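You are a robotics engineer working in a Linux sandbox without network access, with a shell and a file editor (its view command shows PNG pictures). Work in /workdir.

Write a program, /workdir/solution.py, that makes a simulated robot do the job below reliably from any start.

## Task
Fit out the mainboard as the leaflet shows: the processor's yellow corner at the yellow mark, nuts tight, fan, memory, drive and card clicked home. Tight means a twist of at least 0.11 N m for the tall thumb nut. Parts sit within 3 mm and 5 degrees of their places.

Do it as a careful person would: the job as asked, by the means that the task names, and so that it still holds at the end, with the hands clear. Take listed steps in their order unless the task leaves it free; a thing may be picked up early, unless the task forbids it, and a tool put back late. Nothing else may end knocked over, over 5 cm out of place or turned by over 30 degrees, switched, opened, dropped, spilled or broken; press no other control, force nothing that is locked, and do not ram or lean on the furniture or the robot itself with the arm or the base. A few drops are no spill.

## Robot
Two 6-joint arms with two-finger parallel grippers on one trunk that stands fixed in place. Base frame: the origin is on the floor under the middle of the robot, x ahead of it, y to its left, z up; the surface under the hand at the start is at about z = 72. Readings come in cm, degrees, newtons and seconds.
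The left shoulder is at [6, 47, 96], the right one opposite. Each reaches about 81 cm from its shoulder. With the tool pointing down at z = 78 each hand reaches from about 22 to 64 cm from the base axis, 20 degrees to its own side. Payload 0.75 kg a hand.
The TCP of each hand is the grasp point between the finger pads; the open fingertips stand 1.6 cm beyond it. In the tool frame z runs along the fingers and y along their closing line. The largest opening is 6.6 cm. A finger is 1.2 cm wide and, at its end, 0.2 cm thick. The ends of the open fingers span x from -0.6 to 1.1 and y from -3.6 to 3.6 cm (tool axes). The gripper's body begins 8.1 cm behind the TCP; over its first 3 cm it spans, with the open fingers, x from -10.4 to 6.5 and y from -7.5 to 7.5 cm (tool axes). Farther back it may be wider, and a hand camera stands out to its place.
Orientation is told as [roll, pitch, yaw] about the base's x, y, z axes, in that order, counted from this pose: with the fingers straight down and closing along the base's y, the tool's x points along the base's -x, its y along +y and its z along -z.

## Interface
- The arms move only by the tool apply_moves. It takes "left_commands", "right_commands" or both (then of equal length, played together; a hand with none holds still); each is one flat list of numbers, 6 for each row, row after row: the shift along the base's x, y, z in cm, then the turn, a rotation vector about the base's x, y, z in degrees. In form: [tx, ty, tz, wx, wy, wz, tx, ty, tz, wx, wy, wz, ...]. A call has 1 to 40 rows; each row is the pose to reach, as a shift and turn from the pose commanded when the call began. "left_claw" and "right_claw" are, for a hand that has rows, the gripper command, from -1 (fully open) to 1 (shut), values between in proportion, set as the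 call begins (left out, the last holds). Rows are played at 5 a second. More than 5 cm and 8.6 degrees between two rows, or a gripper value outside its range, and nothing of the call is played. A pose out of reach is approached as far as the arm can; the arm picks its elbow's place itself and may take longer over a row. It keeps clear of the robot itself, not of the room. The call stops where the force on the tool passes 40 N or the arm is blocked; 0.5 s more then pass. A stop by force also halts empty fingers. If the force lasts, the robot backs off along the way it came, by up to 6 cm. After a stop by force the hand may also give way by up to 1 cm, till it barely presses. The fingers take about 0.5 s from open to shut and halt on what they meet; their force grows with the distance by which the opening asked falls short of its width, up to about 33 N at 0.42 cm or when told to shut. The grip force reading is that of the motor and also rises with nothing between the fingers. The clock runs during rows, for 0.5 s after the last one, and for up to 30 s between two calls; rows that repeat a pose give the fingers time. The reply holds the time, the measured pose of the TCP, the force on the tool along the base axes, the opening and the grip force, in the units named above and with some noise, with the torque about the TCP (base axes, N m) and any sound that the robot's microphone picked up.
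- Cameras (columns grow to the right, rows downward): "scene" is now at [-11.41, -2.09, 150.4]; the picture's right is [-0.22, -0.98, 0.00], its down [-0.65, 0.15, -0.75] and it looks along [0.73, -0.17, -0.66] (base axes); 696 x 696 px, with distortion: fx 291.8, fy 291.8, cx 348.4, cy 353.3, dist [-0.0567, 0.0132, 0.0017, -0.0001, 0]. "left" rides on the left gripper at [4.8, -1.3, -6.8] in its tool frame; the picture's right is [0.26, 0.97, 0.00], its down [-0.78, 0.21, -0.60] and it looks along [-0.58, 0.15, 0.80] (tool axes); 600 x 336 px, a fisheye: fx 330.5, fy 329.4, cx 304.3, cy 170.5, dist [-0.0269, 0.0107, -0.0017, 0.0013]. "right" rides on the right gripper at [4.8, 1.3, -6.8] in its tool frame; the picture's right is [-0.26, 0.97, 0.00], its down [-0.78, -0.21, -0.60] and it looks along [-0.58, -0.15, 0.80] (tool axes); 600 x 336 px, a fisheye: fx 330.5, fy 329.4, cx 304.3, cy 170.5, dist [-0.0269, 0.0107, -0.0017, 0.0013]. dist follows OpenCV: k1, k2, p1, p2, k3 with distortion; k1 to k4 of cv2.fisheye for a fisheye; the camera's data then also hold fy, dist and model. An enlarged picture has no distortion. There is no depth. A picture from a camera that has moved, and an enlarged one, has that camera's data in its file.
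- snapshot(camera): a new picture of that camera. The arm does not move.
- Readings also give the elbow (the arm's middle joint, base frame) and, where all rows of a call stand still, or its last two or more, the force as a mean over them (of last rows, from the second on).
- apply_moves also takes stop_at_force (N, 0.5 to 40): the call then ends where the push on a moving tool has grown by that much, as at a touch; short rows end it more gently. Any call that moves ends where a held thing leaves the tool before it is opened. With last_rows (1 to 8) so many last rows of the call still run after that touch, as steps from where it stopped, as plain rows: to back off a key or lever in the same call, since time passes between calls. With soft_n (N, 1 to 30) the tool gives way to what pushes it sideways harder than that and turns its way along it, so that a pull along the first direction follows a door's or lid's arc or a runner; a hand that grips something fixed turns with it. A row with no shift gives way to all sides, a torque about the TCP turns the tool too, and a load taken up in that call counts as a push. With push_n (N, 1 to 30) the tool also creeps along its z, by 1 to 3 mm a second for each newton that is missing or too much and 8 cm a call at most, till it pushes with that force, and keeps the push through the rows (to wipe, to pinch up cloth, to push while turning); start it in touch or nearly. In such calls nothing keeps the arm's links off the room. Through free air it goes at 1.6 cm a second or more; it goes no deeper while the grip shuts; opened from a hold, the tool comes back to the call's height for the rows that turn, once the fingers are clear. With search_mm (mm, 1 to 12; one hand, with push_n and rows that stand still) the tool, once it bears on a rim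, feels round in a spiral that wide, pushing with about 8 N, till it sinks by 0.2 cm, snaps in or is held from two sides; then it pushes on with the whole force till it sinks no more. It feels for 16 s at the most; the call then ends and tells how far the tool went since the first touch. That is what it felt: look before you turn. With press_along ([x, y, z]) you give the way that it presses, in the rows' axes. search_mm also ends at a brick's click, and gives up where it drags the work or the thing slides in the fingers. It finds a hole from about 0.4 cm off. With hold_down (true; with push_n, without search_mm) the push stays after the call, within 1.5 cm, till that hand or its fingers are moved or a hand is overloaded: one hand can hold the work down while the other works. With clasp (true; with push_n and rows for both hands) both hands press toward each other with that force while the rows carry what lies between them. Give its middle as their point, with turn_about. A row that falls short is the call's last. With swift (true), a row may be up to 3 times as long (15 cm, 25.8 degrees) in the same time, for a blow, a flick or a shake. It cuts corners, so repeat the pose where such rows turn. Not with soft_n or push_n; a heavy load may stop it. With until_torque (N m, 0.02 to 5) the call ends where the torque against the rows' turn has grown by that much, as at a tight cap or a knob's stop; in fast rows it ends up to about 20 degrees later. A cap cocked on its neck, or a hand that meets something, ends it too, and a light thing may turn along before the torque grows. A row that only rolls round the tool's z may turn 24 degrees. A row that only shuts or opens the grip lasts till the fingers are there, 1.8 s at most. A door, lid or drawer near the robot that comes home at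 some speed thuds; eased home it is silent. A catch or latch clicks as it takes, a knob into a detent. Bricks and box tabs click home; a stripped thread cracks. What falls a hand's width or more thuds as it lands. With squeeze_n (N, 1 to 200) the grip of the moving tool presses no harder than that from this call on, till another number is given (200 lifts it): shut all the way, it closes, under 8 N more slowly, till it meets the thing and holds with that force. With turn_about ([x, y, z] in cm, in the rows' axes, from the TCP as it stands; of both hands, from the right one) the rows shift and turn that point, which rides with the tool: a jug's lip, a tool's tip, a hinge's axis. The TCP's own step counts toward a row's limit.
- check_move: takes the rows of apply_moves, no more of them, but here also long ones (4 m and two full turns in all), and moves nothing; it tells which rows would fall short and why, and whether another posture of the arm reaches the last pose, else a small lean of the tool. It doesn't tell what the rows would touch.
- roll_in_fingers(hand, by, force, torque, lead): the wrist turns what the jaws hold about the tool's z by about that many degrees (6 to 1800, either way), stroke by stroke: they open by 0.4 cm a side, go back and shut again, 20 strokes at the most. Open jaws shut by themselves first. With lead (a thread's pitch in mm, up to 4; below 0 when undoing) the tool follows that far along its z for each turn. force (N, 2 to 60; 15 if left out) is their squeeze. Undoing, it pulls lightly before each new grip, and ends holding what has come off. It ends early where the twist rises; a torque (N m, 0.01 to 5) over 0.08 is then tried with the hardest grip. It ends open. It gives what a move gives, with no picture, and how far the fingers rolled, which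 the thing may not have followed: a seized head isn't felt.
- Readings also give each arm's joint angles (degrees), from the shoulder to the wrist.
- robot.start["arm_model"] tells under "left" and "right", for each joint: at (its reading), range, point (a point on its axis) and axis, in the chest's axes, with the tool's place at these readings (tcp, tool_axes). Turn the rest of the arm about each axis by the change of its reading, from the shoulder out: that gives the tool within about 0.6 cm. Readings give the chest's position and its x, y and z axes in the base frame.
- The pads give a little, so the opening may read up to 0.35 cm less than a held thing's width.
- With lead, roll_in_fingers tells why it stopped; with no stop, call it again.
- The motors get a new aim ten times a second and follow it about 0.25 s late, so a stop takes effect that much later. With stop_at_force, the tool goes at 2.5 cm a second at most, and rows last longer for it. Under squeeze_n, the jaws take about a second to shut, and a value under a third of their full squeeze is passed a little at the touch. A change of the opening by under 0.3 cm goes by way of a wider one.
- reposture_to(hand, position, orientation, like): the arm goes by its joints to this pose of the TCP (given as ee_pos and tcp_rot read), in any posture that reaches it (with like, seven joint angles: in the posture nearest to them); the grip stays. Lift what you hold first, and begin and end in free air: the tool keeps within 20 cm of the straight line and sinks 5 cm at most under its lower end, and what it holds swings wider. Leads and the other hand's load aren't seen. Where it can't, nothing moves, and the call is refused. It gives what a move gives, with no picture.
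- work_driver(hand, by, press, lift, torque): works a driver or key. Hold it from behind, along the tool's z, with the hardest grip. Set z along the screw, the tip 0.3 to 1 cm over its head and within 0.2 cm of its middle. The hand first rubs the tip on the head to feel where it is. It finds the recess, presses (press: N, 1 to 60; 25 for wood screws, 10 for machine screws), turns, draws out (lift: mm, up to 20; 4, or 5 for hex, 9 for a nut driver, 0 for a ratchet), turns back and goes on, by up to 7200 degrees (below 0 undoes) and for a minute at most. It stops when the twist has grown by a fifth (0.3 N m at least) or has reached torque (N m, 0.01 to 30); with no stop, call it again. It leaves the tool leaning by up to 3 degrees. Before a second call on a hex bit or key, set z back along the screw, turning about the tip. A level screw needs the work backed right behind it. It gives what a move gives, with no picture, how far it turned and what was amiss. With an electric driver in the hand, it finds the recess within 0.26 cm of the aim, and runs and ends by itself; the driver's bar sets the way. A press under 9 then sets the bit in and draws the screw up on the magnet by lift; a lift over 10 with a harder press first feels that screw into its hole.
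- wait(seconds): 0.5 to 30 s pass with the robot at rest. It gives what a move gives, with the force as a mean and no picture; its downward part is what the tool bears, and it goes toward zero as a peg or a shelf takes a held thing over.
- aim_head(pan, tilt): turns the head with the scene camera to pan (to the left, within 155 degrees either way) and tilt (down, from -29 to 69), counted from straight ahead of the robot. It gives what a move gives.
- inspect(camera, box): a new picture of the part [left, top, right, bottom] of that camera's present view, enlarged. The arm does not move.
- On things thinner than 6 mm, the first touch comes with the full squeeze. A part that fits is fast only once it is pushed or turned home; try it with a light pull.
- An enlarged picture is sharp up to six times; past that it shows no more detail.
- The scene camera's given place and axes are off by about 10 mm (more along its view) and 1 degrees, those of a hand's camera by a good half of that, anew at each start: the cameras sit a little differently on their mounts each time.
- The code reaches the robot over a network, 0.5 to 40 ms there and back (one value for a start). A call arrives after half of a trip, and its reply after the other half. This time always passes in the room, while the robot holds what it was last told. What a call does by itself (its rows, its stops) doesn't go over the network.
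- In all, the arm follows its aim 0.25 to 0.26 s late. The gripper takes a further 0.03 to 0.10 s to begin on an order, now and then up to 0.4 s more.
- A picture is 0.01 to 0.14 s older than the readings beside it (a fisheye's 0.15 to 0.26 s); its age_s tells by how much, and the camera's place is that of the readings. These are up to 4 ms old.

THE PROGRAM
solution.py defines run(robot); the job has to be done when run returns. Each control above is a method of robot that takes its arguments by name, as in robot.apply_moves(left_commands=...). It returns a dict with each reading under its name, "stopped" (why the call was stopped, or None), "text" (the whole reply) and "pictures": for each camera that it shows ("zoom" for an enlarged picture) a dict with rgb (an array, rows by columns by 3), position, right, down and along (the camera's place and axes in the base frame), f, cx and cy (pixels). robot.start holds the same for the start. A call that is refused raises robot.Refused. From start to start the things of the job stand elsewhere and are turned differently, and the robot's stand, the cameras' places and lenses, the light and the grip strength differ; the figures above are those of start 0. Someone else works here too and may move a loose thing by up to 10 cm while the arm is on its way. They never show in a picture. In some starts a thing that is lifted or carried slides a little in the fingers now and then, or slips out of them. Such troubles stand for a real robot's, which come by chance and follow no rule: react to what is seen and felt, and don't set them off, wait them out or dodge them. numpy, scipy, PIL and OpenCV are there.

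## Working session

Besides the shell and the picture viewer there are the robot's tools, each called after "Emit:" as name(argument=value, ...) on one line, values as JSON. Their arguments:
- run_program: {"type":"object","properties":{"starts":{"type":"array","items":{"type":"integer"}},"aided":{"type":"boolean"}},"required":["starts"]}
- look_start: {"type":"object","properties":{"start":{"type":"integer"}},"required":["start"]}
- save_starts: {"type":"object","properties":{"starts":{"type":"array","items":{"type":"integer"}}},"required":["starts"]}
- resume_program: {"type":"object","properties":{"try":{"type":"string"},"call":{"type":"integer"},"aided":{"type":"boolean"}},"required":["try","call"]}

Start 0 reads:
time_s: 0.0
left_ee_pos: [28.13, 7.07, 106.63]
left_tcp_rot: [0.7, 0.4, -0.1]
left_force: [-0.8, -0.2, -0.5]
left_wrist_torque: [-0.01, 0.01, 0.02]
left_finger_gap: 6.57
left_grip_force: 0.0
left_joint angles: [61.0, 21.0, 0.0, 60.0, 0.0, 99.8, 60.8]
left_elbow: [13.99, 32.7, 122.03]
right_ee_pos: [37.68, -26.64, 100.5]
right_tcp_rot: [-0.4, 0.5, 0.1]
right_force: [-0.1, 0.6, 0.1]
right_wrist_torque: [0.03, 0.01, -0.01]
right_finger_gap: 6.6
right_grip_force: 0.0
right_joint angles: [32.7, 4.5, 0.0, 95.0, -0.1, 81.1, 32.6]
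right_elbow: [13.07, -42.23, 125.66]
chest position: [0.01, 0.0, 96.0]
chest axes: [[1.0, -0.0002, 0.0], [0.0002, 1.0, 0.0], [0.0, 0.0, 1.0]]
head pan, tilt: [-12.7, 41.5]
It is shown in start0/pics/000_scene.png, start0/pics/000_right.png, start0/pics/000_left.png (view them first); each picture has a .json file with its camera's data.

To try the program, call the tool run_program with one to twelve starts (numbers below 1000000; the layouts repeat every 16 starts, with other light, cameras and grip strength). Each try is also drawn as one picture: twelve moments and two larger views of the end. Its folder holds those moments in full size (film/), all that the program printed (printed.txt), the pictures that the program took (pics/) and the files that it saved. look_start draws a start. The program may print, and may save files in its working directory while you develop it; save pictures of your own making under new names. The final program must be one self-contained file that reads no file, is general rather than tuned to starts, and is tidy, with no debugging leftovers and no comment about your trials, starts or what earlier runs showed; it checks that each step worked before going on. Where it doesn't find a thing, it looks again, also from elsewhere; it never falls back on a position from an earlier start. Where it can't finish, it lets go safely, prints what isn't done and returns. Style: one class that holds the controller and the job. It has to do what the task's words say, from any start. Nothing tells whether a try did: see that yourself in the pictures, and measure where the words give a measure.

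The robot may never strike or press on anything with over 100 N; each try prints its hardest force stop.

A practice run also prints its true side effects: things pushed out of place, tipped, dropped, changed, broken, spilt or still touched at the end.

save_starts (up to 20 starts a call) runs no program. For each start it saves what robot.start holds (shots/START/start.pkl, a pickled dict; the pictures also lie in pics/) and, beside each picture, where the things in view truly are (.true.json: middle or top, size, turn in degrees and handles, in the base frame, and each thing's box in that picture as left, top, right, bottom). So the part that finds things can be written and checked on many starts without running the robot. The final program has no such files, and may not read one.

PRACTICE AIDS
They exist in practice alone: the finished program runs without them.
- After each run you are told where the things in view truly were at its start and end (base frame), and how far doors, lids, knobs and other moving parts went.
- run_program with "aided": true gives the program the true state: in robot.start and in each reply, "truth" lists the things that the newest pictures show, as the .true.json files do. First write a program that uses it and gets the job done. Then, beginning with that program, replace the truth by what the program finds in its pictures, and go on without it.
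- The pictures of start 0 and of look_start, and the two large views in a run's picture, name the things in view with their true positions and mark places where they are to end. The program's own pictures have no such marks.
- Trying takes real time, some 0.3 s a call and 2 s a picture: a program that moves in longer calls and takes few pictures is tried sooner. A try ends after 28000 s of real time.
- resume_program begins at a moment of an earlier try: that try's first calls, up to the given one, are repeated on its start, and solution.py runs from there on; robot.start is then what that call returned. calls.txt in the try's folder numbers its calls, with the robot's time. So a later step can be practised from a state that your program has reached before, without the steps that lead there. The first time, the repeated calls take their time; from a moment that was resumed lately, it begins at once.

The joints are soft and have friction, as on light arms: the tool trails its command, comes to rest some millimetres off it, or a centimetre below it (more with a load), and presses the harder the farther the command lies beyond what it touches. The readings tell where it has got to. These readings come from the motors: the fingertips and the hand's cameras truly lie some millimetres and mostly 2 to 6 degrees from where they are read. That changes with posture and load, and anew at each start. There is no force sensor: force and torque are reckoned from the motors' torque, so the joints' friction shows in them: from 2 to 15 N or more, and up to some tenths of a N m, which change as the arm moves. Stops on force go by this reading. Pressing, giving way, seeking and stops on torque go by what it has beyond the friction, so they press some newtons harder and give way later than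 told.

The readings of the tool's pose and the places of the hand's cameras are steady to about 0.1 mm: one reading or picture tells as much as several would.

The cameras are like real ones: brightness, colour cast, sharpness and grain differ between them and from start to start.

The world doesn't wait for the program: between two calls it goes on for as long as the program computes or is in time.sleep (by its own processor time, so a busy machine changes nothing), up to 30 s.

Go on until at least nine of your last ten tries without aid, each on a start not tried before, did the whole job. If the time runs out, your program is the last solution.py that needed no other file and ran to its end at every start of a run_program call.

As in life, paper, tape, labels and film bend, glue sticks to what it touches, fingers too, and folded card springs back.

```bash
cd /workdir; ls -laR . | head -50; cat start0/pics/*.json; nproc; free -g; python3 -c "import cv2, scipy, numpy; print(cv2.__version__, scipy.__version__, numpy.__version__)"
```

```text
.:
total 16
drwxr-xr-x  4 agent agent 4096 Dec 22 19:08 .
drwxr-xr-x 22 root  root  4096 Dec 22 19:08 ..
drwxr-xr-x  2 agent agent 4096 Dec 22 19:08 pics
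drwxr-xr-x  3 agent agent 4096 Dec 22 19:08 start0

./pics:
total 8
drwxr-xr-x 2 agent agent 4096 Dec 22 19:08 .
drwxr-xr-x 4 agent agent 4096 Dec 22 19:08 ..

./start0:
total 12
drwxr-xr-x 3 agent agent 4096 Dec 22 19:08 .
drwxr-xr-x 4 agent agent 4096 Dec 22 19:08 ..
drwxr-xr-x 2 agent agent 4096 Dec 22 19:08 pics

./start0/pics:
total 1180
drwxr-xr-x 2 agent agent   4096 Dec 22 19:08 .
drwxr-xr-x 3 agent agent   4096 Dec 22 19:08 ..
-rw-r--r-- 1 agent agent    271 Jan  1  1970 000_left.json
-rw-r--r-- 1 agent agent 303520 Jan  1  1970 000_left.png
-rw-r--r-- 1 agent agent    271 Jan  1  1970 000_right.json
-rw-r--r-- 1 agent agent 296366 Jan  1  1970 000_right.png
-rw-r--r-- 1 agent agent    275 Jan  1  1970 000_scene.json
-rw-r--r-- 1 agent agent 577758 Jan  1  1970 000_scene.png
{"position": [23.28, 5.57, 113.35], "right": [-0.2537, 0.9672, 0.0125], "down": [0.7804, 0.197, 0.5935], "along": [0.5715, 0.1603, -0.8048], "f": 330.5, "cx": 304.3, "cy": 170.5, "fy": 329.4, "dist": [-0.0269, 0.0107, -0.0017, 0.0013], "model": "fisheye", "age_s": 0.195}{"position": [33.12, -25.28, 107.5], "right": [0.2545, 0.967, -0.0093], "down": [0.7815, -0.2, 0.5911], "along": [0.5697, -0.1577, -0.8066], "f": 330.5, "cx": 304.3, "cy": 170.5, "fy": 329.4, "dist": [-0.0269, 0.0107, -0.0017, 0.0013], "model": "fisheye", "age_s": 0.187}{"position": [-11.41, -2.09, 150.4], "right": [-0.2206, -0.9754, 0.0], "down": [-0.6466, 0.1463, -0.7487], "along": [0.7302, -0.1652, -0.663], "f": 291.8, "cx": 348.4, "cy": 353.3, "fy": 291.8, "dist": [-0.0567, 0.0132, 0.0017, -0.0001, 0], "model": "radial", "age_s": 0.114}2
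               total        used        free      shared  buff/cache   available
Mem:               3           0           3           0           0           3
Swap:              0           0           0
4.12.0 1.16.1 2.3.5
```

View /workdir/start0/pics/000_scene.png

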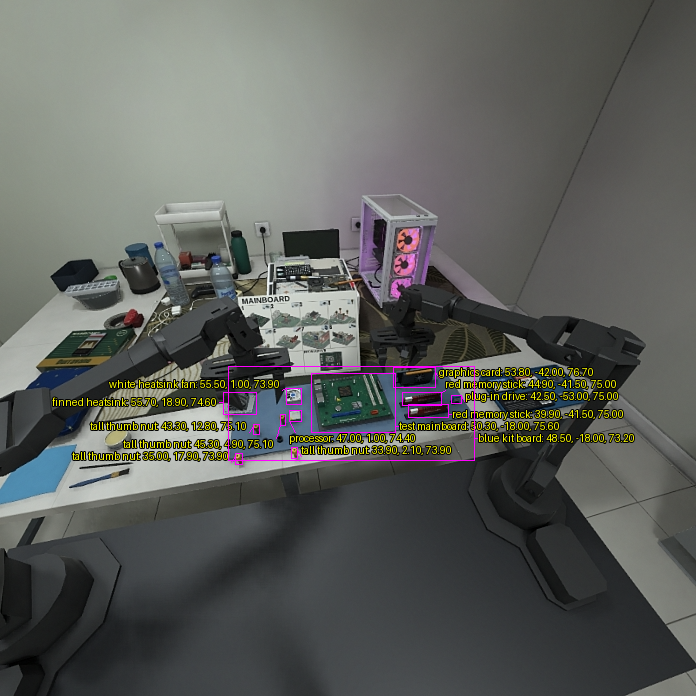

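View /workdir/start0/pics/000_right.png

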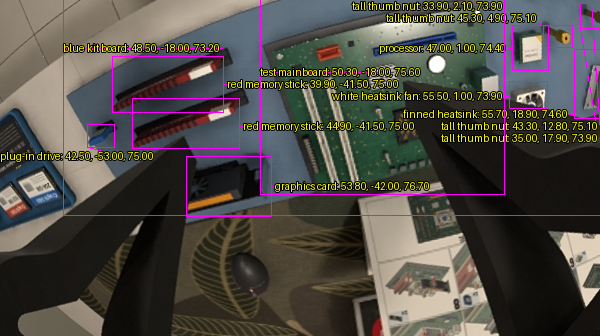

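View /workdir/start0/pics/000_left.png

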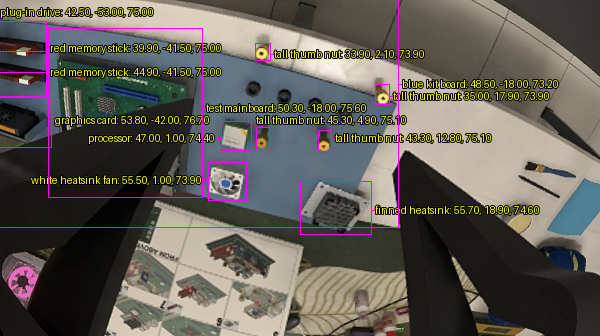

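Emit:
save_starts(starts=[0,1,2,3,4,5,6,7,8,9,10,11,12,13,14,15])

```text
shots/0: start.pkl, pics/000_scene.true.json, pics/000_right.true.json, pics/000_left.true.json
shots/1: start.pkl, pics/000_scene.true.json, pics/000_right.true.json, pics/000_left.true.json
shots/2: start.pkl, pics/000_scene.true.json, pics/000_right.true.json, pics/000_left.true.json
shots/3: start.pkl, pics/000_scene.true.json, pics/000_right.true.json, pics/000_left.true.json
shots/4: start.pkl, pics/000_scene.true.json, pics/000_right.true.json, pics/000_left.true.json
shots/5: start.pkl, pics/000_scene.true.json, pics/000_right.true.json, pics/000_left.true.json
shots/6: start.pkl, pics/000_scene.true.json, pics/000_right.true.json, pics/000_left.true.json
shots/7: start.pkl, pics/000_scene.true.json, pics/000_right.true.json, pics/000_left.true.json
shots/8: start.pkl, pics/000_scene.true.json, pics/000_right.true.json, pics/000_left.true.json
shots/9: start.pkl, pics/000_scene.true.json, pics/000_right.true.json, pics/000_left.true.json
shots/10: start.pkl, pics/000_scene.true.json, pics/000_right.true.json, pics/000_left.true.json
shots/11: start.pkl, pics/000_scene.true.json, pics/000_right.true.json, pics/000_left.true.json
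shots/12: start.pkl, pics/000_scene.true.json, pics/000_right.true.json, pics/000_left.true.json
shots/13: start.pkl, pics/000_scene.true.json, pics/000_right.true.json, pics/000_left.true.json
shots/14: start.pkl, pics/000_scene.true.json, pics/000_right.true.json, pics/000_left.true.json
shots/15: start.pkl, pics/000_scene.true.json, pics/000_right.true.json, pics/000_left.true.json
```

```bash
cd /workdir; cat > solution.py <<'EOF'
import numpy as np, pickle
def run(robot):
    s = robot.start
    for k, v in s.items():
        if k not in ('pictures',):
            print(k, v)
    print([m for m in dir(robot) if not m.startswith('_')])
    r = robot.inspect(camera='scene', box=[235, 285, 365, 380])
    print(r['text'])
    print({k: v for k, v in r['pictures']['zoom'].items() if k != 'rgb'}, r['pictures']['zoom']['rgb'].shape)
    r = robot.inspect(camera='scene', box=[295, 355, 415, 445])
    r = robot.inspect(camera='scene', box=[215, 370, 315, 470])
    r = robot.inspect(camera='scene', box=[385, 350, 485, 450])
    r = robot.inspect(camera='left', box=[110, 190, 310, 336])
    r = robot.inspect(camera='right', box=[260, 20, 480, 200])
EOF
```

```text
(no output)
```

Emit:
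run_program(starts=[0], aided=true)

```text
start 0: the program ran to its end; ended at 0 s after 6 calls; force stops 0; side effects: none; picture: runs/002_start0/film.png
truly, at the start (base frame, cm): processor middle [47.0, 1.0, 74.4], turned -90.0 degrees; finned heatsink middle [55.7, 18.9, 74.6], turned -98.0 degrees; tall thumb nut middle [33.9, 2.1, 73.9], turned 93.0 degrees; tall thumb nut middle [45.3, 4.9, 75.1], turned 2.0 degrees; tall thumb nut middle [43.3, 12.8, 75.1], turned -12.0 degrees; tall thumb nut middle [35.0, 17.9, 73.9], turned 153.0 degrees; white heatsink fan middle [55.5, 1.0, 73.9], turned -90.0 degrees; red memory stick middle [39.9, -41.5, 75.0], turned 180.0 degrees; red memory stick middle [44.9, -41.5, 75.0], turned 180.0 degrees; plug-in drive middle [42.5, -53.0, 75.0], turned -90.0 degrees; graphics card middle [53.8, -42.0, 76.7], turned -90.0 degrees; test mainboard middle [50.3, -18.0, 75.6], turned -90.0 degrees; blue kit board middle [48.5, -18.0, 73.2], turned -90.0 degrees
truly, at the end (base frame, cm): processor middle [47.0, 1.0, 74.4], turned -90.0 degrees; finned heatsink middle [55.7, 18.9, 74.6], turned -98.0 degrees; tall thumb nut middle [33.9, 2.1, 73.9], turned 93.0 degrees; tall thumb nut middle [45.3, 4.9, 75.1], turned 2.0 degrees; tall thumb nut middle [43.3, 12.8, 75.1], turned -12.0 degrees; tall thumb nut middle [35.0, 17.9, 73.9], turned 153.0 degrees; white heatsink fan middle [55.5, 1.0, 73.9], turned -90.0 degrees; red memory stick middle [39.9, -41.5, 75.0], turned 180.0 degrees; red memory stick middle [44.9, -41.5, 75.0], turned 180.0 degrees; plug-in drive middle [42.5, -53.0, 75.0], turned -90.0 degrees; graphics card middle [53.8, -42.0, 76.7], turned -90.0 degrees; test mainboard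 middle [50.3, -18.0, 75.6], turned -90.0 degrees; blue kit board middle [48.5, -18.0, 73.2], turned -90.0 degrees
'size': [0.7, 13.3, 3.6], 'yaw': 180.0, 'tilt': 2, 'foot_top_z': [73.2, 76.8]}, {'name': 'red memory stick', 'centre': [44.9, -41.5, 75.0], 'size': [0.7, 13.3, 3.6], 'yaw': 180.0, 'tilt': 2, 'foot_top_z': [73.2, 76.8]}, {'name': 'plug-in drive', 'centre': [42.5, -53.0, 75.0], 'size': [2.6, 0.8, 3.6], 'yaw': -90.0, 'tilt': 0, 'foot_top_z': [73.2, 76.8]}, {'name': 'graphics card', 'centre': [53.8, -42.0, 76.7], 'size': [15.0, 1.8, 7.0], 'yaw': -90.0, 'tilt': 0, 'foot_top_z': [73.2, 80.2]}, {'name': 'test mainboard', 'centre': [50.3, -18.0, 75.6], 'size': [24.5, 20.5, 4.8], 'yaw': -90.0, 'tilt': 0, 'foot_top_z': [73.2, 78.0]}, {'name': 'blue kit board', 'centre': [48.5, -18.0, 73.2], 'size': [78.0, 25.0, 2.4], 'yaw': -90.0, 'tilt': 0, 'foot_top_z': [72.0, 74.4]}]
arm_model {'left': {'at': [61.0, 20.97, 0.0, 59.98, 0.03, 99.81, 60.83], 'range': [[-175.0, 175.0], [-104.0, 70.0], [0.0, 0.0], [2.0, 178.0], [-175.0, 175.0], [-105.0, 126.0], [-175.0, 175.0]], 'point': [[6.0, 47.0, -4.8], [6.0, 47.0, 0.0], [6.0, 47.0, 0.0], [13.9, 32.75, 25.88], [23.48, 15.47, 29.03], [28.27, 6.84, 30.6], [28.2, 6.96, 20.13]], 'axis': [[0.0, 0.0, -1.0], [0.8746, 0.4849, 0.0], [0.0, 0.0, 0.0], [0.8746, 0.4849, 0.0], [-0.4788, 0.8637, -0.1573], [0.8746, 0.4848, -0.0005], [0.0069, -0.0114, 0.9999]], 'slides': [False, False, False, False, False, False, False], 'tcp': [28.14, 7.06, 10.63], 'tool_axes': [[-1.0, 0.0021, 0.0061], [0.0022, 0.9999, 0.0114], [-0.0061, 0.0114, -0.9999]]}, 'right': {'at': [32.75, 4.53, 0.0, 94.98, -0.06, 81.11, 32.62], 'range': [[-175.0, 175.0], [-104.0, 70.0], [0.0, 0.0], [2.0, 178.0], [-175.0, 175.0], [-105.0, 126.0], [-175.0, 175.0]], 'point': [[6.0, -47.0, -4.81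], [6.0, -47.0, 0.0], [6.0, -47.0, 0.0], [12.99, -42.51, 29.44], [29.58, -31.84, 26.13], [37.87, -26.5, 24.48], [37.78, -26.57, 14.0]], 'axis': [[0.0, 0.0, 1.0], [-0.5409, 0.8411, 0.0], [0.0, 0.0, 0.0], [-0.5409, 0.8411, 0.0], [0.8295, 0.5335, -0.1653], [-0.5411, 0.841, -0.0011], [-0.0086, -0.0068, -0.9999]], 'slides': [False, False, False, False, False, False, False], 'tcp': [37.71, -26.64, 4.5], 'tool_axes': [[-1.0, -0.0015, 0.0079], [-0.0015, 1.0, -0.0068], [-0.0079, -0.0068, -0.9999]]}}
['Refused', 'start']
5.29 times; it has an f, cx and cy of its own
{'position': array([-11.41,  -2.1 , 150.4 ]), 'right': array([-0.2205, -0.9754,  0.    ]), 'down': array([-0.6466,  0.1462, -0.7487]), 'along': array([ 0.7302, -0.1651, -0.663 ]), 'f': 1544.9, 'cx': 607.5, 'cy': 460.1, 'age_s': 0.111} (696, 696, 3)
```

```bash
cd /workdir; ls -R runs | head -60; cat runs/002_start0/printed.txt | cut -c1-2500; cat runs/002_start0/calls.txt; cat shots/0/pics/000_scene.true.json
```

```text
runs:
002_start0

runs/002_start0:
calls.txt
film
film.png
pics
printed.txt
solution.py

runs/002_start0/film:
00_0s.png
01_0s.png
02_0s.png
03_0s.png
04_0s.png
05_0s.png
06_0s.png
07_0s.png
08_0s.png
09_0s.png
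10_0s.png
11_0s.png

runs/002_start0/pics:
000_left.json
000_left.png
000_right.json
000_right.png
000_scene.json
000_scene.png
001_zoom.json
001_zoom.png
002_zoom.json
002_zoom.png
003_zoom.json
003_zoom.png
004_zoom.json
004_zoom.png
005_zoom.json
005_zoom.png
006_zoom.json
006_zoom.png
stopped None
text time_s: 0.0
left_ee_pos: [28.13, 7.07, 106.63]
left_tcp_rot: [0.7, 0.4, -0.1]
left_force: [-0.8, -0.2, -0.5]
left_wrist_torque: [-0.01, 0.01, 0.02]
left_finger_gap: 6.57
left_grip_force: 0.0
left_joint angles: [61.0, 21.0, 0.0, 60.0, 0.0, 99.8, 60.8]
left_elbow: [13.99, 32.7, 122.03]
right_ee_pos: [37.68, -26.64, 100.5]
right_tcp_rot: [-0.4, 0.5, 0.1]
right_force: [-0.1, 0.6, 0.1]
right_wrist_torque: [0.03, 0.01, -0.01]
right_finger_gap: 6.6
right_grip_force: 0.0
right_joint angles: [32.7, 4.5, 0.0, 95.0, -0.1, 81.1, 32.6]
right_elbow: [13.07, -42.23, 125.66]
chest position: [0.01, 0.0, 96.0]
chest axes: [[1.0, -0.0002, 0.0], [0.0002, 1.0, 0.0], [0.0, 0.0, 1.0]]
head pan, tilt: [-12.7, 41.5]
time_s 0.0
left_ee_pos [28.13, 7.07, 106.63]
left_tcp_rot [0.7, 0.4, -0.1]
left_force [-0.8, -0.2, -0.5]
left_wrist_torque [-0.01, 0.01, 0.02]
left_finger_gap 6.57
left_grip_force 0.0
left_joint angles [61.0, 21.0, 0.0, 60.0, 0.0, 99.8, 60.8]
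left_elbow [13.99, 32.7, 122.03]
right_ee_pos [37.68, -26.64, 100.5]
right_tcp_rot [-0.4, 0.5, 0.1]
right_force [-0.1, 0.6, 0.1]
right_wrist_torque [0.03, 0.01, -0.01]
right_finger_gap 6.6
right_grip_force 0.0
right_joint angles [32.7, 4.5, 0.0, 95.0, -0.1, 81.1, 32.6]
right_elbow [13.07, -42.23, 125.66]
chest position [0.01, 0.0, 96.0]
chest axes [[1.0, -0.0002, 0.0], [0.0002, 1.0, 0.0], [0.0, 0.0, 1.0]]
head pan, tilt [-12.7, 41.5]
truth [{'name': 'processor', 'centre': [47.0, 1.0, 74.4], 'size': [3.8, 3.8, 0.5], 'yaw': -90.0, 'tilt': 0, 'foot_top_z': [74.2, 74.7]}, {'name': 'finned heatsink', 'centre': [55.7, 18.9, 74.6], 'size': [9.4, 7.4, 2.9], 'yaw': -98.0, 'tilt': 0, 'foot_top_z': [73.2, 76.1]}, {'name': 'tall thumb nut', 'centre': [33.9, 2.1, 73.9], 'size': [1.6, 1.6, 3.8], 'yaw': 93.0, 'tilt': 0, 'foot_top_z': [72.0, 75.8]}, {'name': 'tall thumb nut', 'centre': [45.3, 4.9, 75.1], 'size': [1.6, 1.6, 3.8], 'yaw': 2.0, 'tilt': 0, 'foot_top_z': [73.2, 77.0]}, {'name': 'tall thumb nut', 'centre': [43.3, 12.8, 75.1], 'size': [1.6, 1.6, 3.8], 'yaw': -12.0, 'tilt': 0, 'foot_top_z': [73.2, 77.0]}, {'name': 'tall thumb nut', 'centre': [35.0, 17.9, 73.9], 'size': [1.6, 1.6, 3.8], 'yaw': 153.0, 'tilt': 0, 'foot_top_z': [72.0, 75.8]}, {'name': 'white heatsink fan', 'centre': [55.5, 1.0, 73.9], 'size': [5.0, 5.0, 1.5], 'yaw': -90.0, 'tilt': 0, 'foot_top_z': [73.2, 74.7]}, {'name': 'red memory stick', 'centre': [39.9, -41.5, 75.0], 'size': [0.7, 13.3, 3.6], 'yaw': 180.0, 'tilt': 2, 'foot_top_z': [73.2, 76.8]}, {'name': 'red memory stick', 'centre': [44.9, -41.5, 75.0], 'size': [0.7, 13.3, 3.6], 'yaw': 180.0, 'tilt': 2, 'foot_top_z': [73.2, 76.8]}, {'name': 'plug-in drive', 'centre': [42.5, -53.0, 75.0], 'size': [2.6, 0.8, 3.6], 'yaw': -90.0, 'tilt': 0, 'foot_top_z': [73.2, 76.8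]}, {'name': 'graphics card', 'centre': [53.8, -42.0, 76.7], 'size': [15.0, 1.8, 7.0], 'yaw': -90.0, 'tilt': 0, 'foot_top_z': [73.2, 80.2]}, {'name': 'test mainboard', 'centre': [50.3, -18.0, 75.6], 'size': [24.5, 20.5, 4.8], 'yaw': -90.0, 'tilt': 0, 'foot_top_z': [73.2, 78.0]}, {'name': 'blue kit board', 'centre': [48.5, -18.0, 73.2], 'size': [78.0, 25.0, 2.4], 'yaw': -90.0, 'tilt': 0, 'foot_top_z': [72.0, 74.4]}]
arm_model {'left': {'at': [61.0, 20.97, 0.0, 59.98, 0.03, 99.81, 60.83], 'range': [[-175.0, 175.0], [-104.0, 70.0], [0.0, 0.0], [2.0, 178.0], [-175.0, 175.0], [-105.0, 126.0], [-175.0, 175.0]], 'point': [[6.0, 47.0, -4.8], [6.0, 47.0, 0.0], [6.0, 47.0, 0.0], [13.9, 32.75, 25.88], [23.48, 15.47, 29.03], [28.27, 6.84, 30.6], [28.2, 6.96, 20.13]], 'axis': [[0.0, 0.0, -1.0], [0.8746, 0.4849, 0.0], [0.0, 0.0, 0.0], [0.8746, 0.4849, 0.0], [-0.4788, 0.8637, -0.1573], [0.8746, 0.4848, -0.0005], [0.0069, -0.0114, 0.9999]], 'slides': [False, False, False, False, False, False, False], 'tcp': [28.14, 7.06, 10.63], 'tool_axes': [[-1.0, 0.0021, 0.0061], [0.0022, 0.9999, 0.0114], [-0.0061, 0.0114, -0.9999]]}, 'right': {'at': [32.75, 4.53, 0.0, 94.98, -0.06, 81.11, 32.62], 'range': [[-175.0, 175.0], [-104.0, 70.0], [0.0, 0.0], [2.0, 178.0], [-175.0, 175.0], [-105.0, 126.0], [-175.0, 175.0]], 'point': [[6.0, -47.0, -4.81], [6.0, -47.0, 0.0], [6.0, -47.0, 0.0], [12.99, -42.51, 29.44], [29.58, -31.84, 26.13], [37.87, -26.5, 24.48], [37.78, -26.57, 14.0]], 'axis': [[0.0, 0.0, 1.0], [-0.5409, 0.8411, 0.0], [0.0, 0.0, 0.0], [-0.5409, 0.8411, 0.0], [0.8295, 0.5335, -0.1653], [-0.5411, 0.841, -0.0011], [-0.0086, -0.0068, -0.9999]], 'slides': [False, False, False, False, False, False, False], 'tcp': [37.71, -26.64, 4.5], 'tool_axes': [[-1.0, -0.0015, 0.0079], [-0.0015, 1.0, -0.0068],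 [-0.0079, -0.0068, -0.9999]]}}
['Refused', 'start']
5.29 times; it has an f, cx and cy of its own
{'position': array([-11.41,  -2.1 , 150.4 ]), 'right': array([-0.2205, -0.9754,  0.    ]), 'down': array([-0.6466,  0.1462, -0.7487]), 'along': array([ 0.7302, -0.1651, -0.663 ]), 'f': 1544.9, 'cx': 607.5, 'cy': 460.1, 'age_s': 0.111} (696, 696, 3)
1 0.0 s inspect
2 0.1 s inspect
3 0.1 s inspect
4 0.1 s inspect
5 0.1 s inspect
6 0.2 s inspect
{"time_s": 0.0, "things": [{"name": "processor", "centre": [47.0, 1.0, 74.4], "size": [3.8, 3.8, 0.5], "yaw": -90.0, "tilt": 0, "foot_top_z": [74.2, 74.7], "box": [289, 410, 301, 421]}, {"name": "finned heatsink", "centre": [55.7, 18.9, 74.6], "size": [9.4, 7.4, 2.9], "yaw": -98.0, "tilt": 0, "foot_top_z": [73.2, 76.1], "box": [223, 392, 256, 414]}, {"name": "tall thumb nut", "centre": [33.9, 2.1, 73.9], "size": [1.6, 1.6, 3.8], "yaw": 93.0, "tilt": 0, "foot_top_z": [72.0, 75.8], "box": [291, 447, 297, 458]}, {"name": "tall thumb nut", "centre": [45.3, 4.9, 75.1], "size": [1.6, 1.6, 3.8], "yaw": 2.0, "tilt": 0, "foot_top_z": [73.2, 77.0], "box": [280, 414, 285, 425]}, {"name": "tall thumb nut", "centre": [43.3, 12.8, 75.1], "size": [1.6, 1.6, 3.8], "yaw": -12.0, "tilt": 0, "foot_top_z": [73.2, 77.0], "box": [253, 424, 259, 434]}, {"name": "tall thumb nut", "centre": [35.0, 17.9, 73.9], "size": [1.6, 1.6, 3.8], "yaw": 153.0, "tilt": 0, "foot_top_z": [72.0, 75.8], "box": [235, 453, 242, 464]}, {"name": "white heatsink fan", "centre": [55.5, 1.0, 73.9], "size": [5.0, 5.0, 1.5], "yaw": -90.0, "tilt": 0, "foot_top_z": [73.2, 74.7], "box": [286, 388, 301, 404]}, {"name": "red memory stick", "centre": [39.9, -41.5, 75.0], "size": [0.7, 13.3, 3.6], "yaw": 180.0, "tilt": 2, "foot_top_z": [73.2, 76.8], "box": [408, 404, 448, 417]}, {"name": "red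 memory stick", "centre": [44.9, -41.5, 75.0], "size": [0.7, 13.3, 3.6], "yaw": 180.0, "tilt": 2, "foot_top_z": [73.2, 76.8], "box": [402, 392, 441, 405]}, {"name": "plug-in drive", "centre": [42.5, -53.0, 75.0], "size": [2.6, 0.8, 3.6], "yaw": -90.0, "tilt": 0, "foot_top_z": [73.2, 76.8], "box": [451, 395, 461, 403]}, {"name": "graphics card", "centre": [53.8, -42.0, 76.7], "size": [15.0, 1.8, 7.0], "yaw": -90.0, "tilt": 0, "foot_top_z": [73.2, 80.2], "box": [393, 367, 435, 387]}, {"name": "test mainboard", "centre": [50.3, -18.0, 75.6], "size": [24.5, 20.5, 4.8], "yaw": -90.0, "tilt": 0, "foot_top_z": [73.2, 78.0], "box": [311, 373, 395, 432]}, {"name": "blue kit board", "centre": [48.5, -18.0, 73.2], "size": [78.0, 25.0, 2.4], "yaw": -90.0, "tilt": 0, "foot_top_z": [72.0, 74.4], "box": [228, 366, 474, 460]}]}
```

View /workdir/runs/002_start0/film.png

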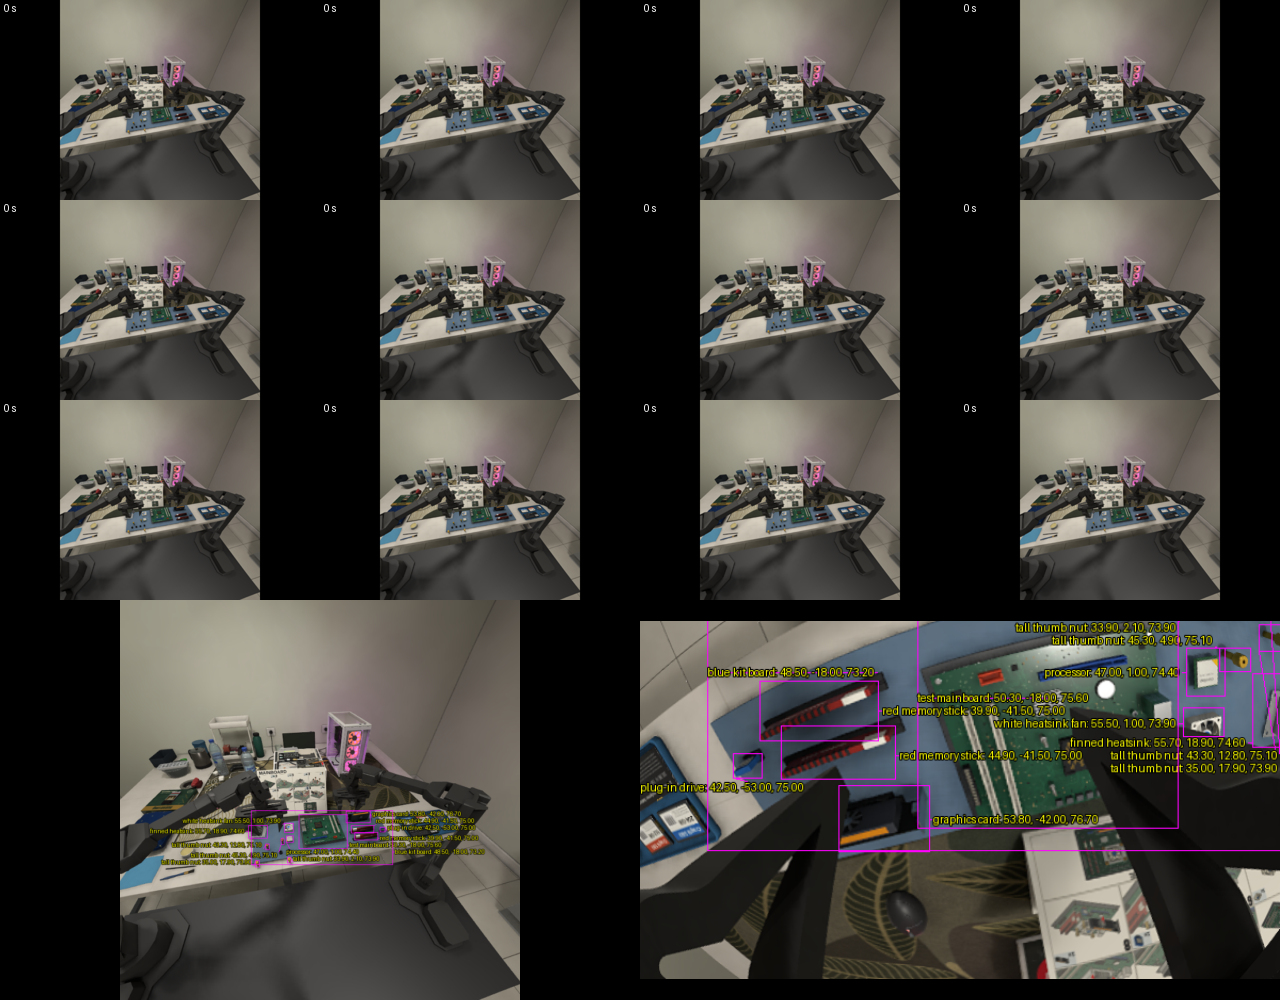

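View /workdir/runs/002_start0/pics/001_zoom.png

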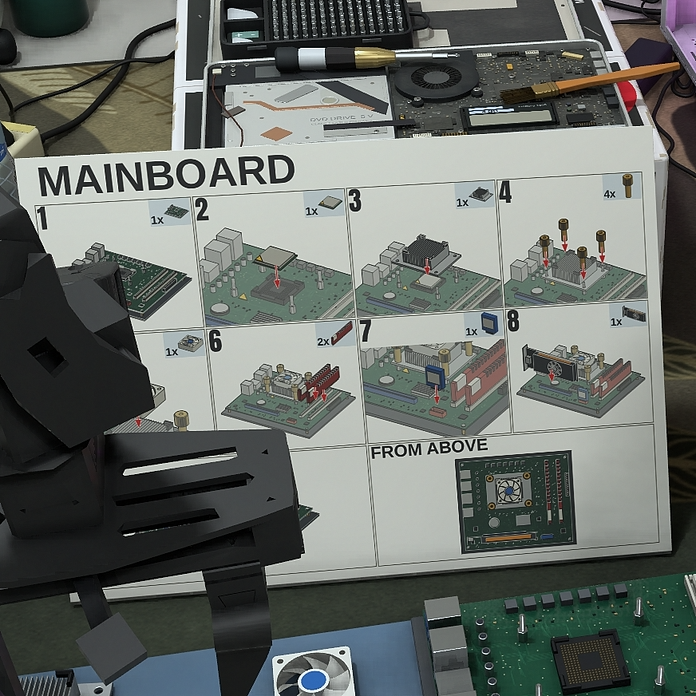

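View /workdir/runs/002_start0/pics/002_zoom.png

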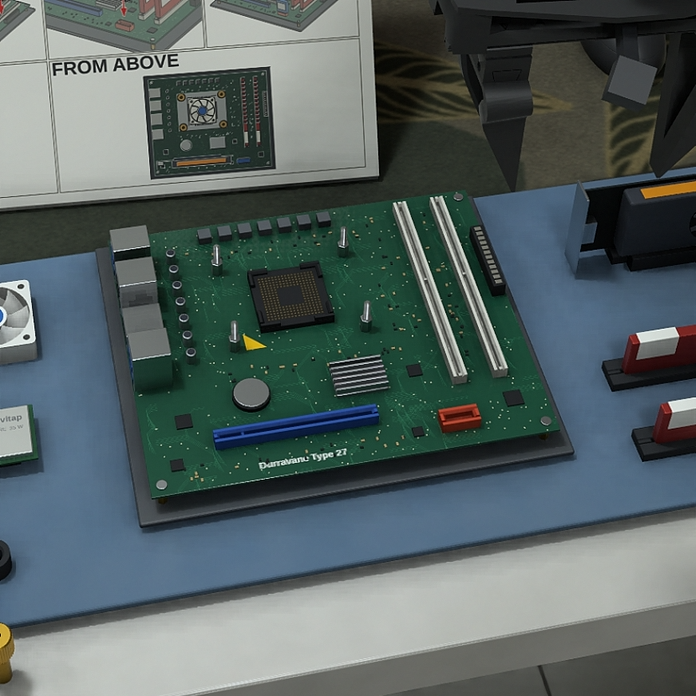

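View /workdir/runs/002_start0/pics/003_zoom.png

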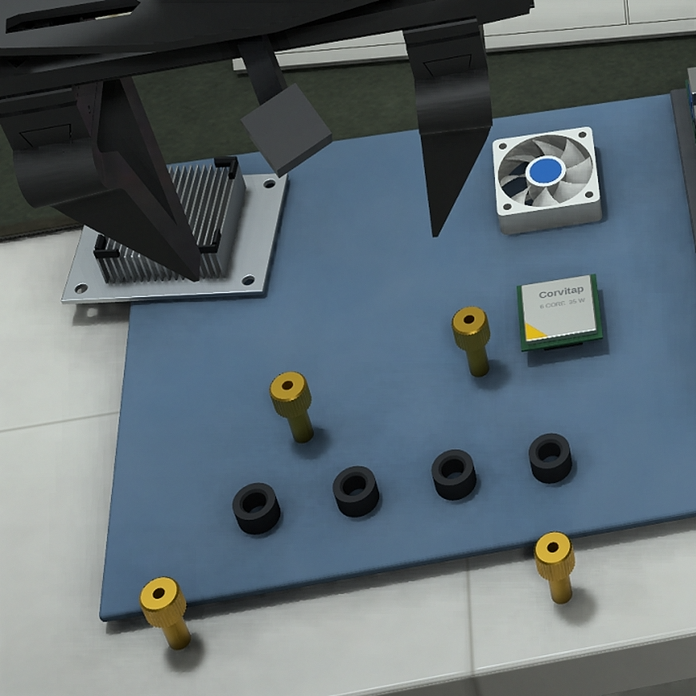

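View /workdir/runs/002_start0/pics/004_zoom.png

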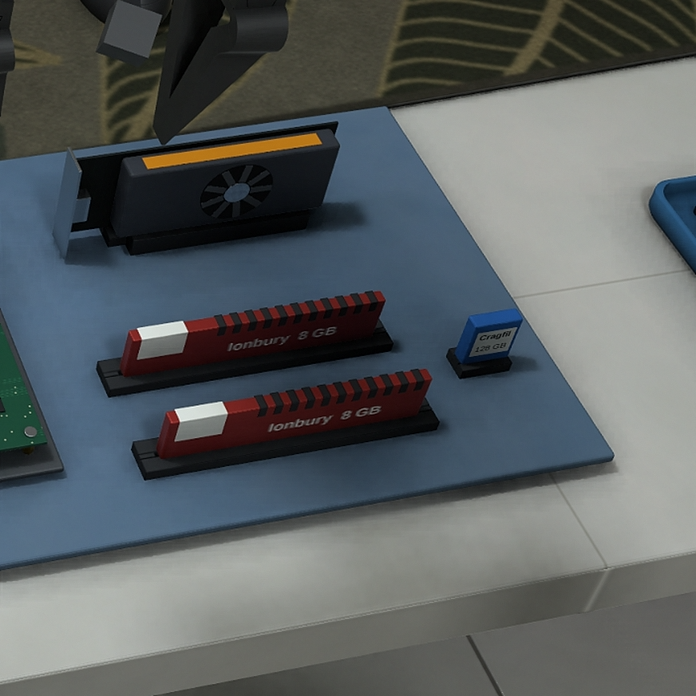

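View /workdir/runs/002_start0/pics/006_zoom.png

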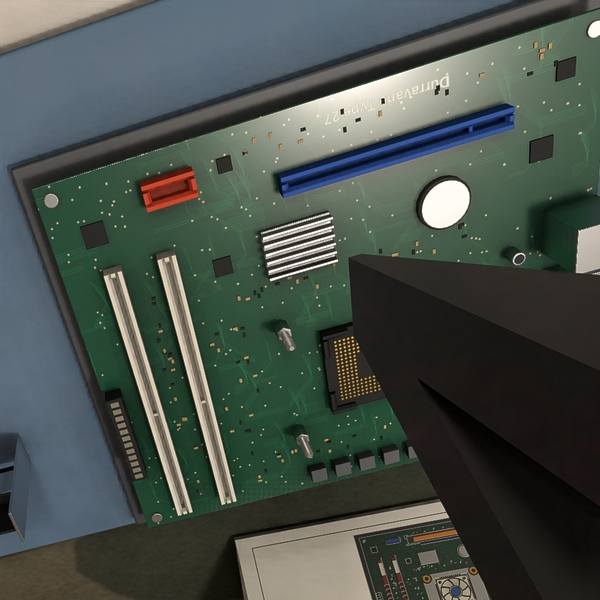

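```bash
cd /workdir; cat > /tmp/t.py <<'EOF'
import json, pickle, numpy as np
for s in range(16):
    st = pickle.load(open(f'shots/{s}/start.pkl','rb'))
    things = {}
    seen=[]
    for c in ['scene','left','right']:
        for t in json.load(open(f'shots/{s}/pics/000_{c}.true.json'))['things']:
            k=(t['name'],tuple(t['centre']))
            if k not in things: things[k]=t
    print('START',s, st['left_ee_pos'], st['right_ee_pos'], st['head pan, tilt'], st['pictures']['scene']['position'], st['chest position'])
    print('   ', '; '.join(f"{t['name'].split()[-1]} {t['centre']} {t['yaw']:.0f}" for k,t in things.items()))
EOF
python3 /tmp/t.py
```

```text
START 0 [28.13, 7.07, 106.63] [37.68, -26.64, 100.5] [-12.7, 41.5] [-11.41  -2.09 150.4 ] [0.01, 0.0, 96.0]
    processor [47.0, 1.0, 74.4] -90; heatsink [55.7, 18.9, 74.6] -98; nut [33.9, 2.1, 73.9] 93; nut [45.3, 4.9, 75.1] 2; nut [43.3, 12.8, 75.1] -12; nut [35.0, 17.9, 73.9] 153; fan [55.5, 1.0, 73.9] -90; stick [39.9, -41.5, 75.0] 180; stick [44.9, -41.5, 75.0] 180; drive [42.5, -53.0, 75.0] -90; card [53.8, -42.0, 76.7] -90; mainboard [50.3, -18.0, 75.6] -90; board [48.5, -18.0, 73.2] -90
START 1 [27.57, 9.06, 106.67] [32.14, -14.86, 104.49] [-3.8, 45.6] [-11.58  -0.6  149.74] [-0.01, 0.0, 95.99]
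    processor [42.0, 11.0, 74.4] -90; heatsink [45.5, 28.8, 74.6] 136; nut [29.5, 12.1, 73.9] 116; nut [39.5, 16.5, 75.1] 81; nut [36.4, 18.8, 75.1] 89; nut [32.7, 26.7, 75.1] 159; fan [50.5, 11.0, 73.9] -90; stick [34.9, -31.5, 75.0] 180; stick [39.9, -31.5, 75.0] 180; drive [37.5, -43.0, 75.0] -90; card [48.5, -41.2, 74.0] -165; mainboard [45.3, -8.0, 75.6] -90; board [43.5, -8.0, 73.2] -90
START 2 [35.23, 22.61, 97.68] [33.71, -10.82, 102.97] [1.6, 55.0] [-12.63   0.23 148.32] [-0.01, -0.0, 96.0]
    processor [47.0, 21.0, 74.4] -90; heatsink [53.7, 40.1, 74.6] -72; nut [34.7, 21.3, 73.9] -133; nut [42.4, 24.2, 75.1] -109; nut [44.2, 29.6, 75.1] -151; nut [33.4, 39.2, 73.9] 175; fan [55.5, 21.0, 73.9] -90; stick [39.9, -21.5, 75.0] 180; stick [44.9, -21.5, 75.0] 180; drive [42.5, -33.0, 75.0] -90; card [51.7, -26.4, 74.9] -95; mainboard [50.3, 2.0, 75.6] -90; board [48.5, 2.0, 73.2] -90; leaflet [74.5, 14.8, 85.7] -93
START 3 [35.53, 22.0, 99.68] [33.79, -10.59, 101.68] [3.5, 51.8] [-11.9    0.55 148.34] [-0.01, 0.0, 96.01]
    processor [37.0, 16.0, 74.4] -90; heatsink [45.8, 36.6, 74.5] -30; nut [32.5, 12.5, 75.1] 167; nut [25.2, 19.0, 73.9] 167; nut [31.6, 25.9, 75.1] 144; nut [33.0, 37.1, 73.9] -74; fan [45.5, 16.0, 73.9] -90; stick [29.9, -26.5, 75.0] 180; stick [34.9, -26.5, 75.0] 180; drive [32.5, -38.0, 75.0] -90; card [43.8, -27.0, 76.7] -90; mainboard [40.3, -3.0, 75.6] -90; board [38.5, -3.0, 73.2] -90; leaflet [64.3, 7.6, 85.7] -89
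START 4 [32.52, 14.1, 105.89] [33.93, -10.03, 98.91] [5.1, 64.9] [-14.     0.6  147.05] [0.0, 0.01, 96.02]
    processor [42.0, 16.0, 74.4] -90; heatsink [39.2, 38.6, 74.1] 146; nut [37.4, 13.1, 75.1] 144; nut [34.1, 15.7, 75.1] -172; nut [29.0, 25.7, 73.9] -62; nut [30.3, 31.9, 73.9] -45; fan [52.3, 15.4, 73.9] 47; stick [34.9, -26.5, 75.0] 180; stick [39.9, -26.5, 75.0] 180; drive [37.5, -38.0, 75.0] -90; card [48.8, -27.0, 76.7] -90; mainboard [45.3, -3.0, 75.6] -90; board [43.5, -3.0, 73.2] -90; leaflet [68.7, 8.9, 85.7] -91
START 5 [34.67, 23.46, 102.57] [27.32, -9.74, 107.14] [1.5, 53.2] [-12.4    0.22 148.58] [0.02, -0.01, 95.99]
    processor [47.0, 21.0, 74.4] -90; heatsink [49.9, 40.6, 74.6] -40; nut [33.9, 15.9, 73.9] 9; nut [43.8, 26.7, 75.1] -79; nut [34.2, 28.4, 73.9] 176; nut [33.9, 35.9, 73.9] 72; fan [54.2, 20.9, 73.9] -113; stick [39.9, -21.5, 75.0] 180; stick [44.9, -21.5, 75.0] 180; drive [42.5, -33.0, 75.0] -90; card [56.8, -24.5, 76.7] -124; mainboard [50.3, 2.0, 75.6] -90; board [48.5, 2.0, 73.2] -90
START 6 [34.51, 8.03, 98.46] [44.51, -28.52, 98.4] [-9.1, 63.4] [-13.84  -1.1  147.23] [0.02, -0.01, 95.99]
    processor [37.0, 6.0, 74.4] -90; heatsink [28.9, 28.0, 74.2] 164; nut [32.5, 3.2, 75.1] -141; nut [24.8, 11.5, 73.9] 70; nut [29.5, 15.4, 75.1] -90; nut [23.8, 20.2, 73.9] -11; fan [47.2, 8.3, 73.9] 102; stick [29.9, -36.5, 75.0] 180; stick [34.9, -36.5, 75.0] 180; drive [32.5, -48.0, 75.0] -90; card [41.4, -42.1, 76.7] 75; mainboard [40.3, -13.0, 75.6] -90; board [38.5, -13.0, 73.2] -90; leaflet [63.5, 0.0, 85.7] -92; mouse [65.4, -40.9, 74.1] -94; module [83.9, -13.2, 91.6] -90
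START 7 [36.96, 19.51, 99.45] [32.96, -12.99, 99.67] [0.5, 56.3] [-1.2790e+01  7.0000e-02  1.4815e+02] [0.01, 0.0, 96.01]
    processor [37.0, 16.0, 74.4] -90; heatsink [39.8, 36.8, 74.5] 116; nut [23.8, 14.3, 73.9] -173; nut [35.0, 20.4, 75.1] -40; nut [34.2, 24.1, 75.1] 175; nut [24.0, 31.7, 73.9] 157; fan [45.5, 16.0, 73.9] -90; stick [29.9, -26.5, 75.0] -180; stick [34.9, -26.5, 75.0] -180; drive [32.5, -38.0, 75.0] -90; card [42.8, -32.6, 75.2] 109; mainboard [40.3, -3.0, 75.6] -90; board [38.5, -3.0, 73.2] -90; leaflet [64.5, 8.8, 85.7] -93
START 8 [33.97, 9.91, 97.81] [32.94, -12.95, 103.05] [-4.0, 52.3] [-12.31  -0.58 148.71] [0.0, 0.02, 96.0]
    processor [42.0, 11.0, 74.4] -90; heatsink [36.9, 32.3, 74.4] 25; nut [36.8, 10.7, 75.1] -32; nut [32.5, 13.6, 75.1] -15; nut [38.7, 19.7, 75.1] -11; nut [32.5, 22.6, 75.1] 150; fan [50.5, 11.0, 73.9] -90; stick [34.9, -31.5, 75.0] 180; stick [39.9, -31.5, 75.0] 180; drive [37.5, -43.0, 75.0] -90; card [47.6, -33.1, 75.2] -97; mainboard [45.3, -8.0, 75.6] -90; board [43.5, -8.0, 73.2] -90; leaflet [70.8, 4.4, 85.7] -94
START 9 [34.95, 5.56, 97.01] [37.05, -26.18, 101.54] [-9.6, 57.3] [-13.03  -1.29 148.01] [0.0, 0.01, 96.0]
    processor [37.0, 6.0, 74.4] -90; heatsink [41.5, 23.8, 74.6] 161; nut [27.2, 0.9, 75.1] -165; nut [31.2, 11.4, 75.1] -113; nut [32.0, 17.0, 75.1] 163; nut [26.7, 22.0, 75.1] -172; fan [45.5, 6.0, 73.9] -90; stick [29.9, -36.5, 75.0] 180; stick [34.9, -36.5, 75.0] 180; drive [32.4, -48.0, 75.0] -90; card [50.5, -36.3, 74.0] -102; mainboard [40.3, -13.0, 75.6] -90; board [38.5, -13.0, 73.2] -90; leaflet [62.9, -0.7, 85.7] -91; mouse [65.4, -40.9, 74.1] -94
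START 10 [37.16, 19.2, 102.05] [33.28, -12.13, 101.8] [-0.8, 53.3] [-1.2420e+01 -1.2000e-01  1.4856e+02] [-0.01, -0.01, 95.99]
    processor [42.0, 16.0, 74.4] -90; heatsink [50.7, 28.0, 74.6] -76; nut [29.3, 15.2, 73.9] -167; nut [29.5, 19.0, 73.9] 49; nut [34.5, 25.4, 75.1] -90; nut [39.0, 32.5, 75.1] -36; fan [50.5, 16.0, 73.9] -90; stick [34.9, -26.5, 75.0] -180; stick [39.9, -26.5, 75.0] -180; drive [37.5, -38.0, 75.0] -90; card [51.5, -38.5, 74.0] 32; mainboard [45.3, -3.0, 75.6] -90; board [43.5, -3.0, 73.2] -90; leaflet [68.6, 7.4, 85.7] -90
START 11 [33.25, 12.05, 101.37] [31.72, -15.8, 106.13] [-2.6, 47.9] [-11.81  -0.4  149.38] [0.0, 0.02, 95.98]
    processor [47.0, 11.0, 74.4] -90; heatsink [52.2, 32.5, 74.4] -103; nut [42.3, 7.4, 75.1] -114; nut [40.8, 13.2, 75.1] -100; nut [37.6, 18.3, 75.1] -99; nut [40.6, 29.3, 75.1] -167; fan [53.8, 11.7, 73.9] -69; stick [39.9, -31.5, 75.0] 180; stick [44.9, -31.5, 75.0] 180; drive [42.5, -43.0, 75.0] -90; card [53.9, -41.0, 74.7] 102; mainboard [50.3, -8.0, 75.6] -90; board [48.5, -8.0, 73.2] -90
START 12 [35.25, 3.32, 97.84] [33.95, -30.08, 106.81] [-16.1, 54.9] [-12.92  -2.24 148.34] [-0.01, -0.01, 96.0]
    processor [37.0, 1.0, 74.4] -90; heatsink [46.6, 15.3, 74.6] 15; nut [24.7, 0.4, 73.9] 51; nut [23.9, 7.8, 73.9] -114; nut [32.7, 14.8, 75.1] -4; nut [24.8, 17.5, 73.9] 79; fan [44.1, 2.9, 73.9] 26; stick [29.9, -41.5, 75.0] -180; stick [34.9, -41.5, 75.0] -180; drive [32.5, -53.0, 75.0] -90; card [43.8, -42.0, 76.7] -90; mainboard [40.3, -18.0, 75.6] -90; board [38.5, -18.0, 73.2] -90; leaflet [66.0, -4.7, 85.7] -94
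START 13 [45.05, 34.54, 99.94] [34.45, -8.16, 103.08] [-1.1, 57.8] [-12.99  -0.15 147.93] [0.0, -0.01, 95.99]
    processor [47.0, 21.0, 74.4] -90; heatsink [50.0, 32.9, 74.6] 44; nut [42.6, 21.4, 75.1] 28; nut [36.8, 25.3, 75.1] 29; nut [35.5, 32.2, 73.9] 28; nut [40.7, 36.9, 75.1] -63; fan [55.5, 21.0, 73.9] -90; stick [39.9, -21.5, 75.0] 180; stick [44.9, -21.5, 75.0] 180; drive [42.5, -33.0, 75.0] -90; card [53.8, -22.0, 76.7] -90; board [48.5, 2.0, 73.2] -90; mainboard [50.3, 2.0, 75.6] -90; leaflet [77.0, 15.7, 85.7] -94; cap [79.3, 53.8, 78.9] 0
START 14 [28.58, 4.91, 105.18] [35.96, -21.42, 101.58] [-9.5, 46.2] [-11.75  -1.5  149.64] [-0.0, -0.0, 96.0]
    processor [37.0, 6.0, 74.4] -90; heatsink [40.7, 16.0, 74.6] -5; nut [32.6, 7.8, 75.1] 167; nut [31.0, 12.9, 75.1] -44; nut [26.7, 17.5, 75.1] 16; nut [27.7, 23.8, 75.1] -127; fan [44.0, 4.6, 73.9] 41; stick [29.9, -36.5, 75.0] 180; stick [34.9, -36.5, 75.0] 180; drive [32.5, -48.0, 75.0] -90; card [45.8, -28.5, 74.0] 180; mainboard [40.3, -13.0, 75.6] -90; board [38.5, -13.0, 73.2] -90; leaflet [66.6, 1.3, 85.7] -96
START 15 [36.5, 20.43, 102.07] [33.52, -11.25, 97.77] [8.8, 53.8] [-12.58   1.26 148.49] [-0.01, -0.0, 96.02]
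    processor [42.0, 16.0, 74.4] -90; heatsink [38.5, 39.2, 74.0] 24; nut [29.7, 16.6, 72.8] -7; nut [34.5, 21.2, 75.1] -90; nut [37.1, 25.6, 75.1] 23; nut [37.4, 29.1, 75.1] -177; fan [50.5, 16.0, 73.9] -90; stick [34.9, -26.5, 75.0] -180; stick [39.9, -26.5, 75.0] -180; drive [37.5, -38.0, 75.0] -90; card [48.8, -27.0, 76.7] -90; board [43.5, -3.0, 73.2] -90; mainboard [45.3, -3.0, 75.6] -90; leaflet [69.0, 9.1, 85.7] -92
```

```bash
cd /workdir; mkdir -p view; cat > /tmp/m.py <<'EOF'
import pickle, numpy as np, cv2
ims=[]
for s in range(16):
    st = pickle.load(open(f'shots/{s}/start.pkl','rb'))
    im = st['pictures']['scene']['rgb'][240:500,150:550]
    ims.append(im)
rows=[np.hstack(ims[i*4:i*4+4]) for i in range(4)]
cv2.imwrite('view/m.png', np.vstack(rows)[...,::-1])
EOF
python3 /tmp/m.py
```

```text
(no output)
```

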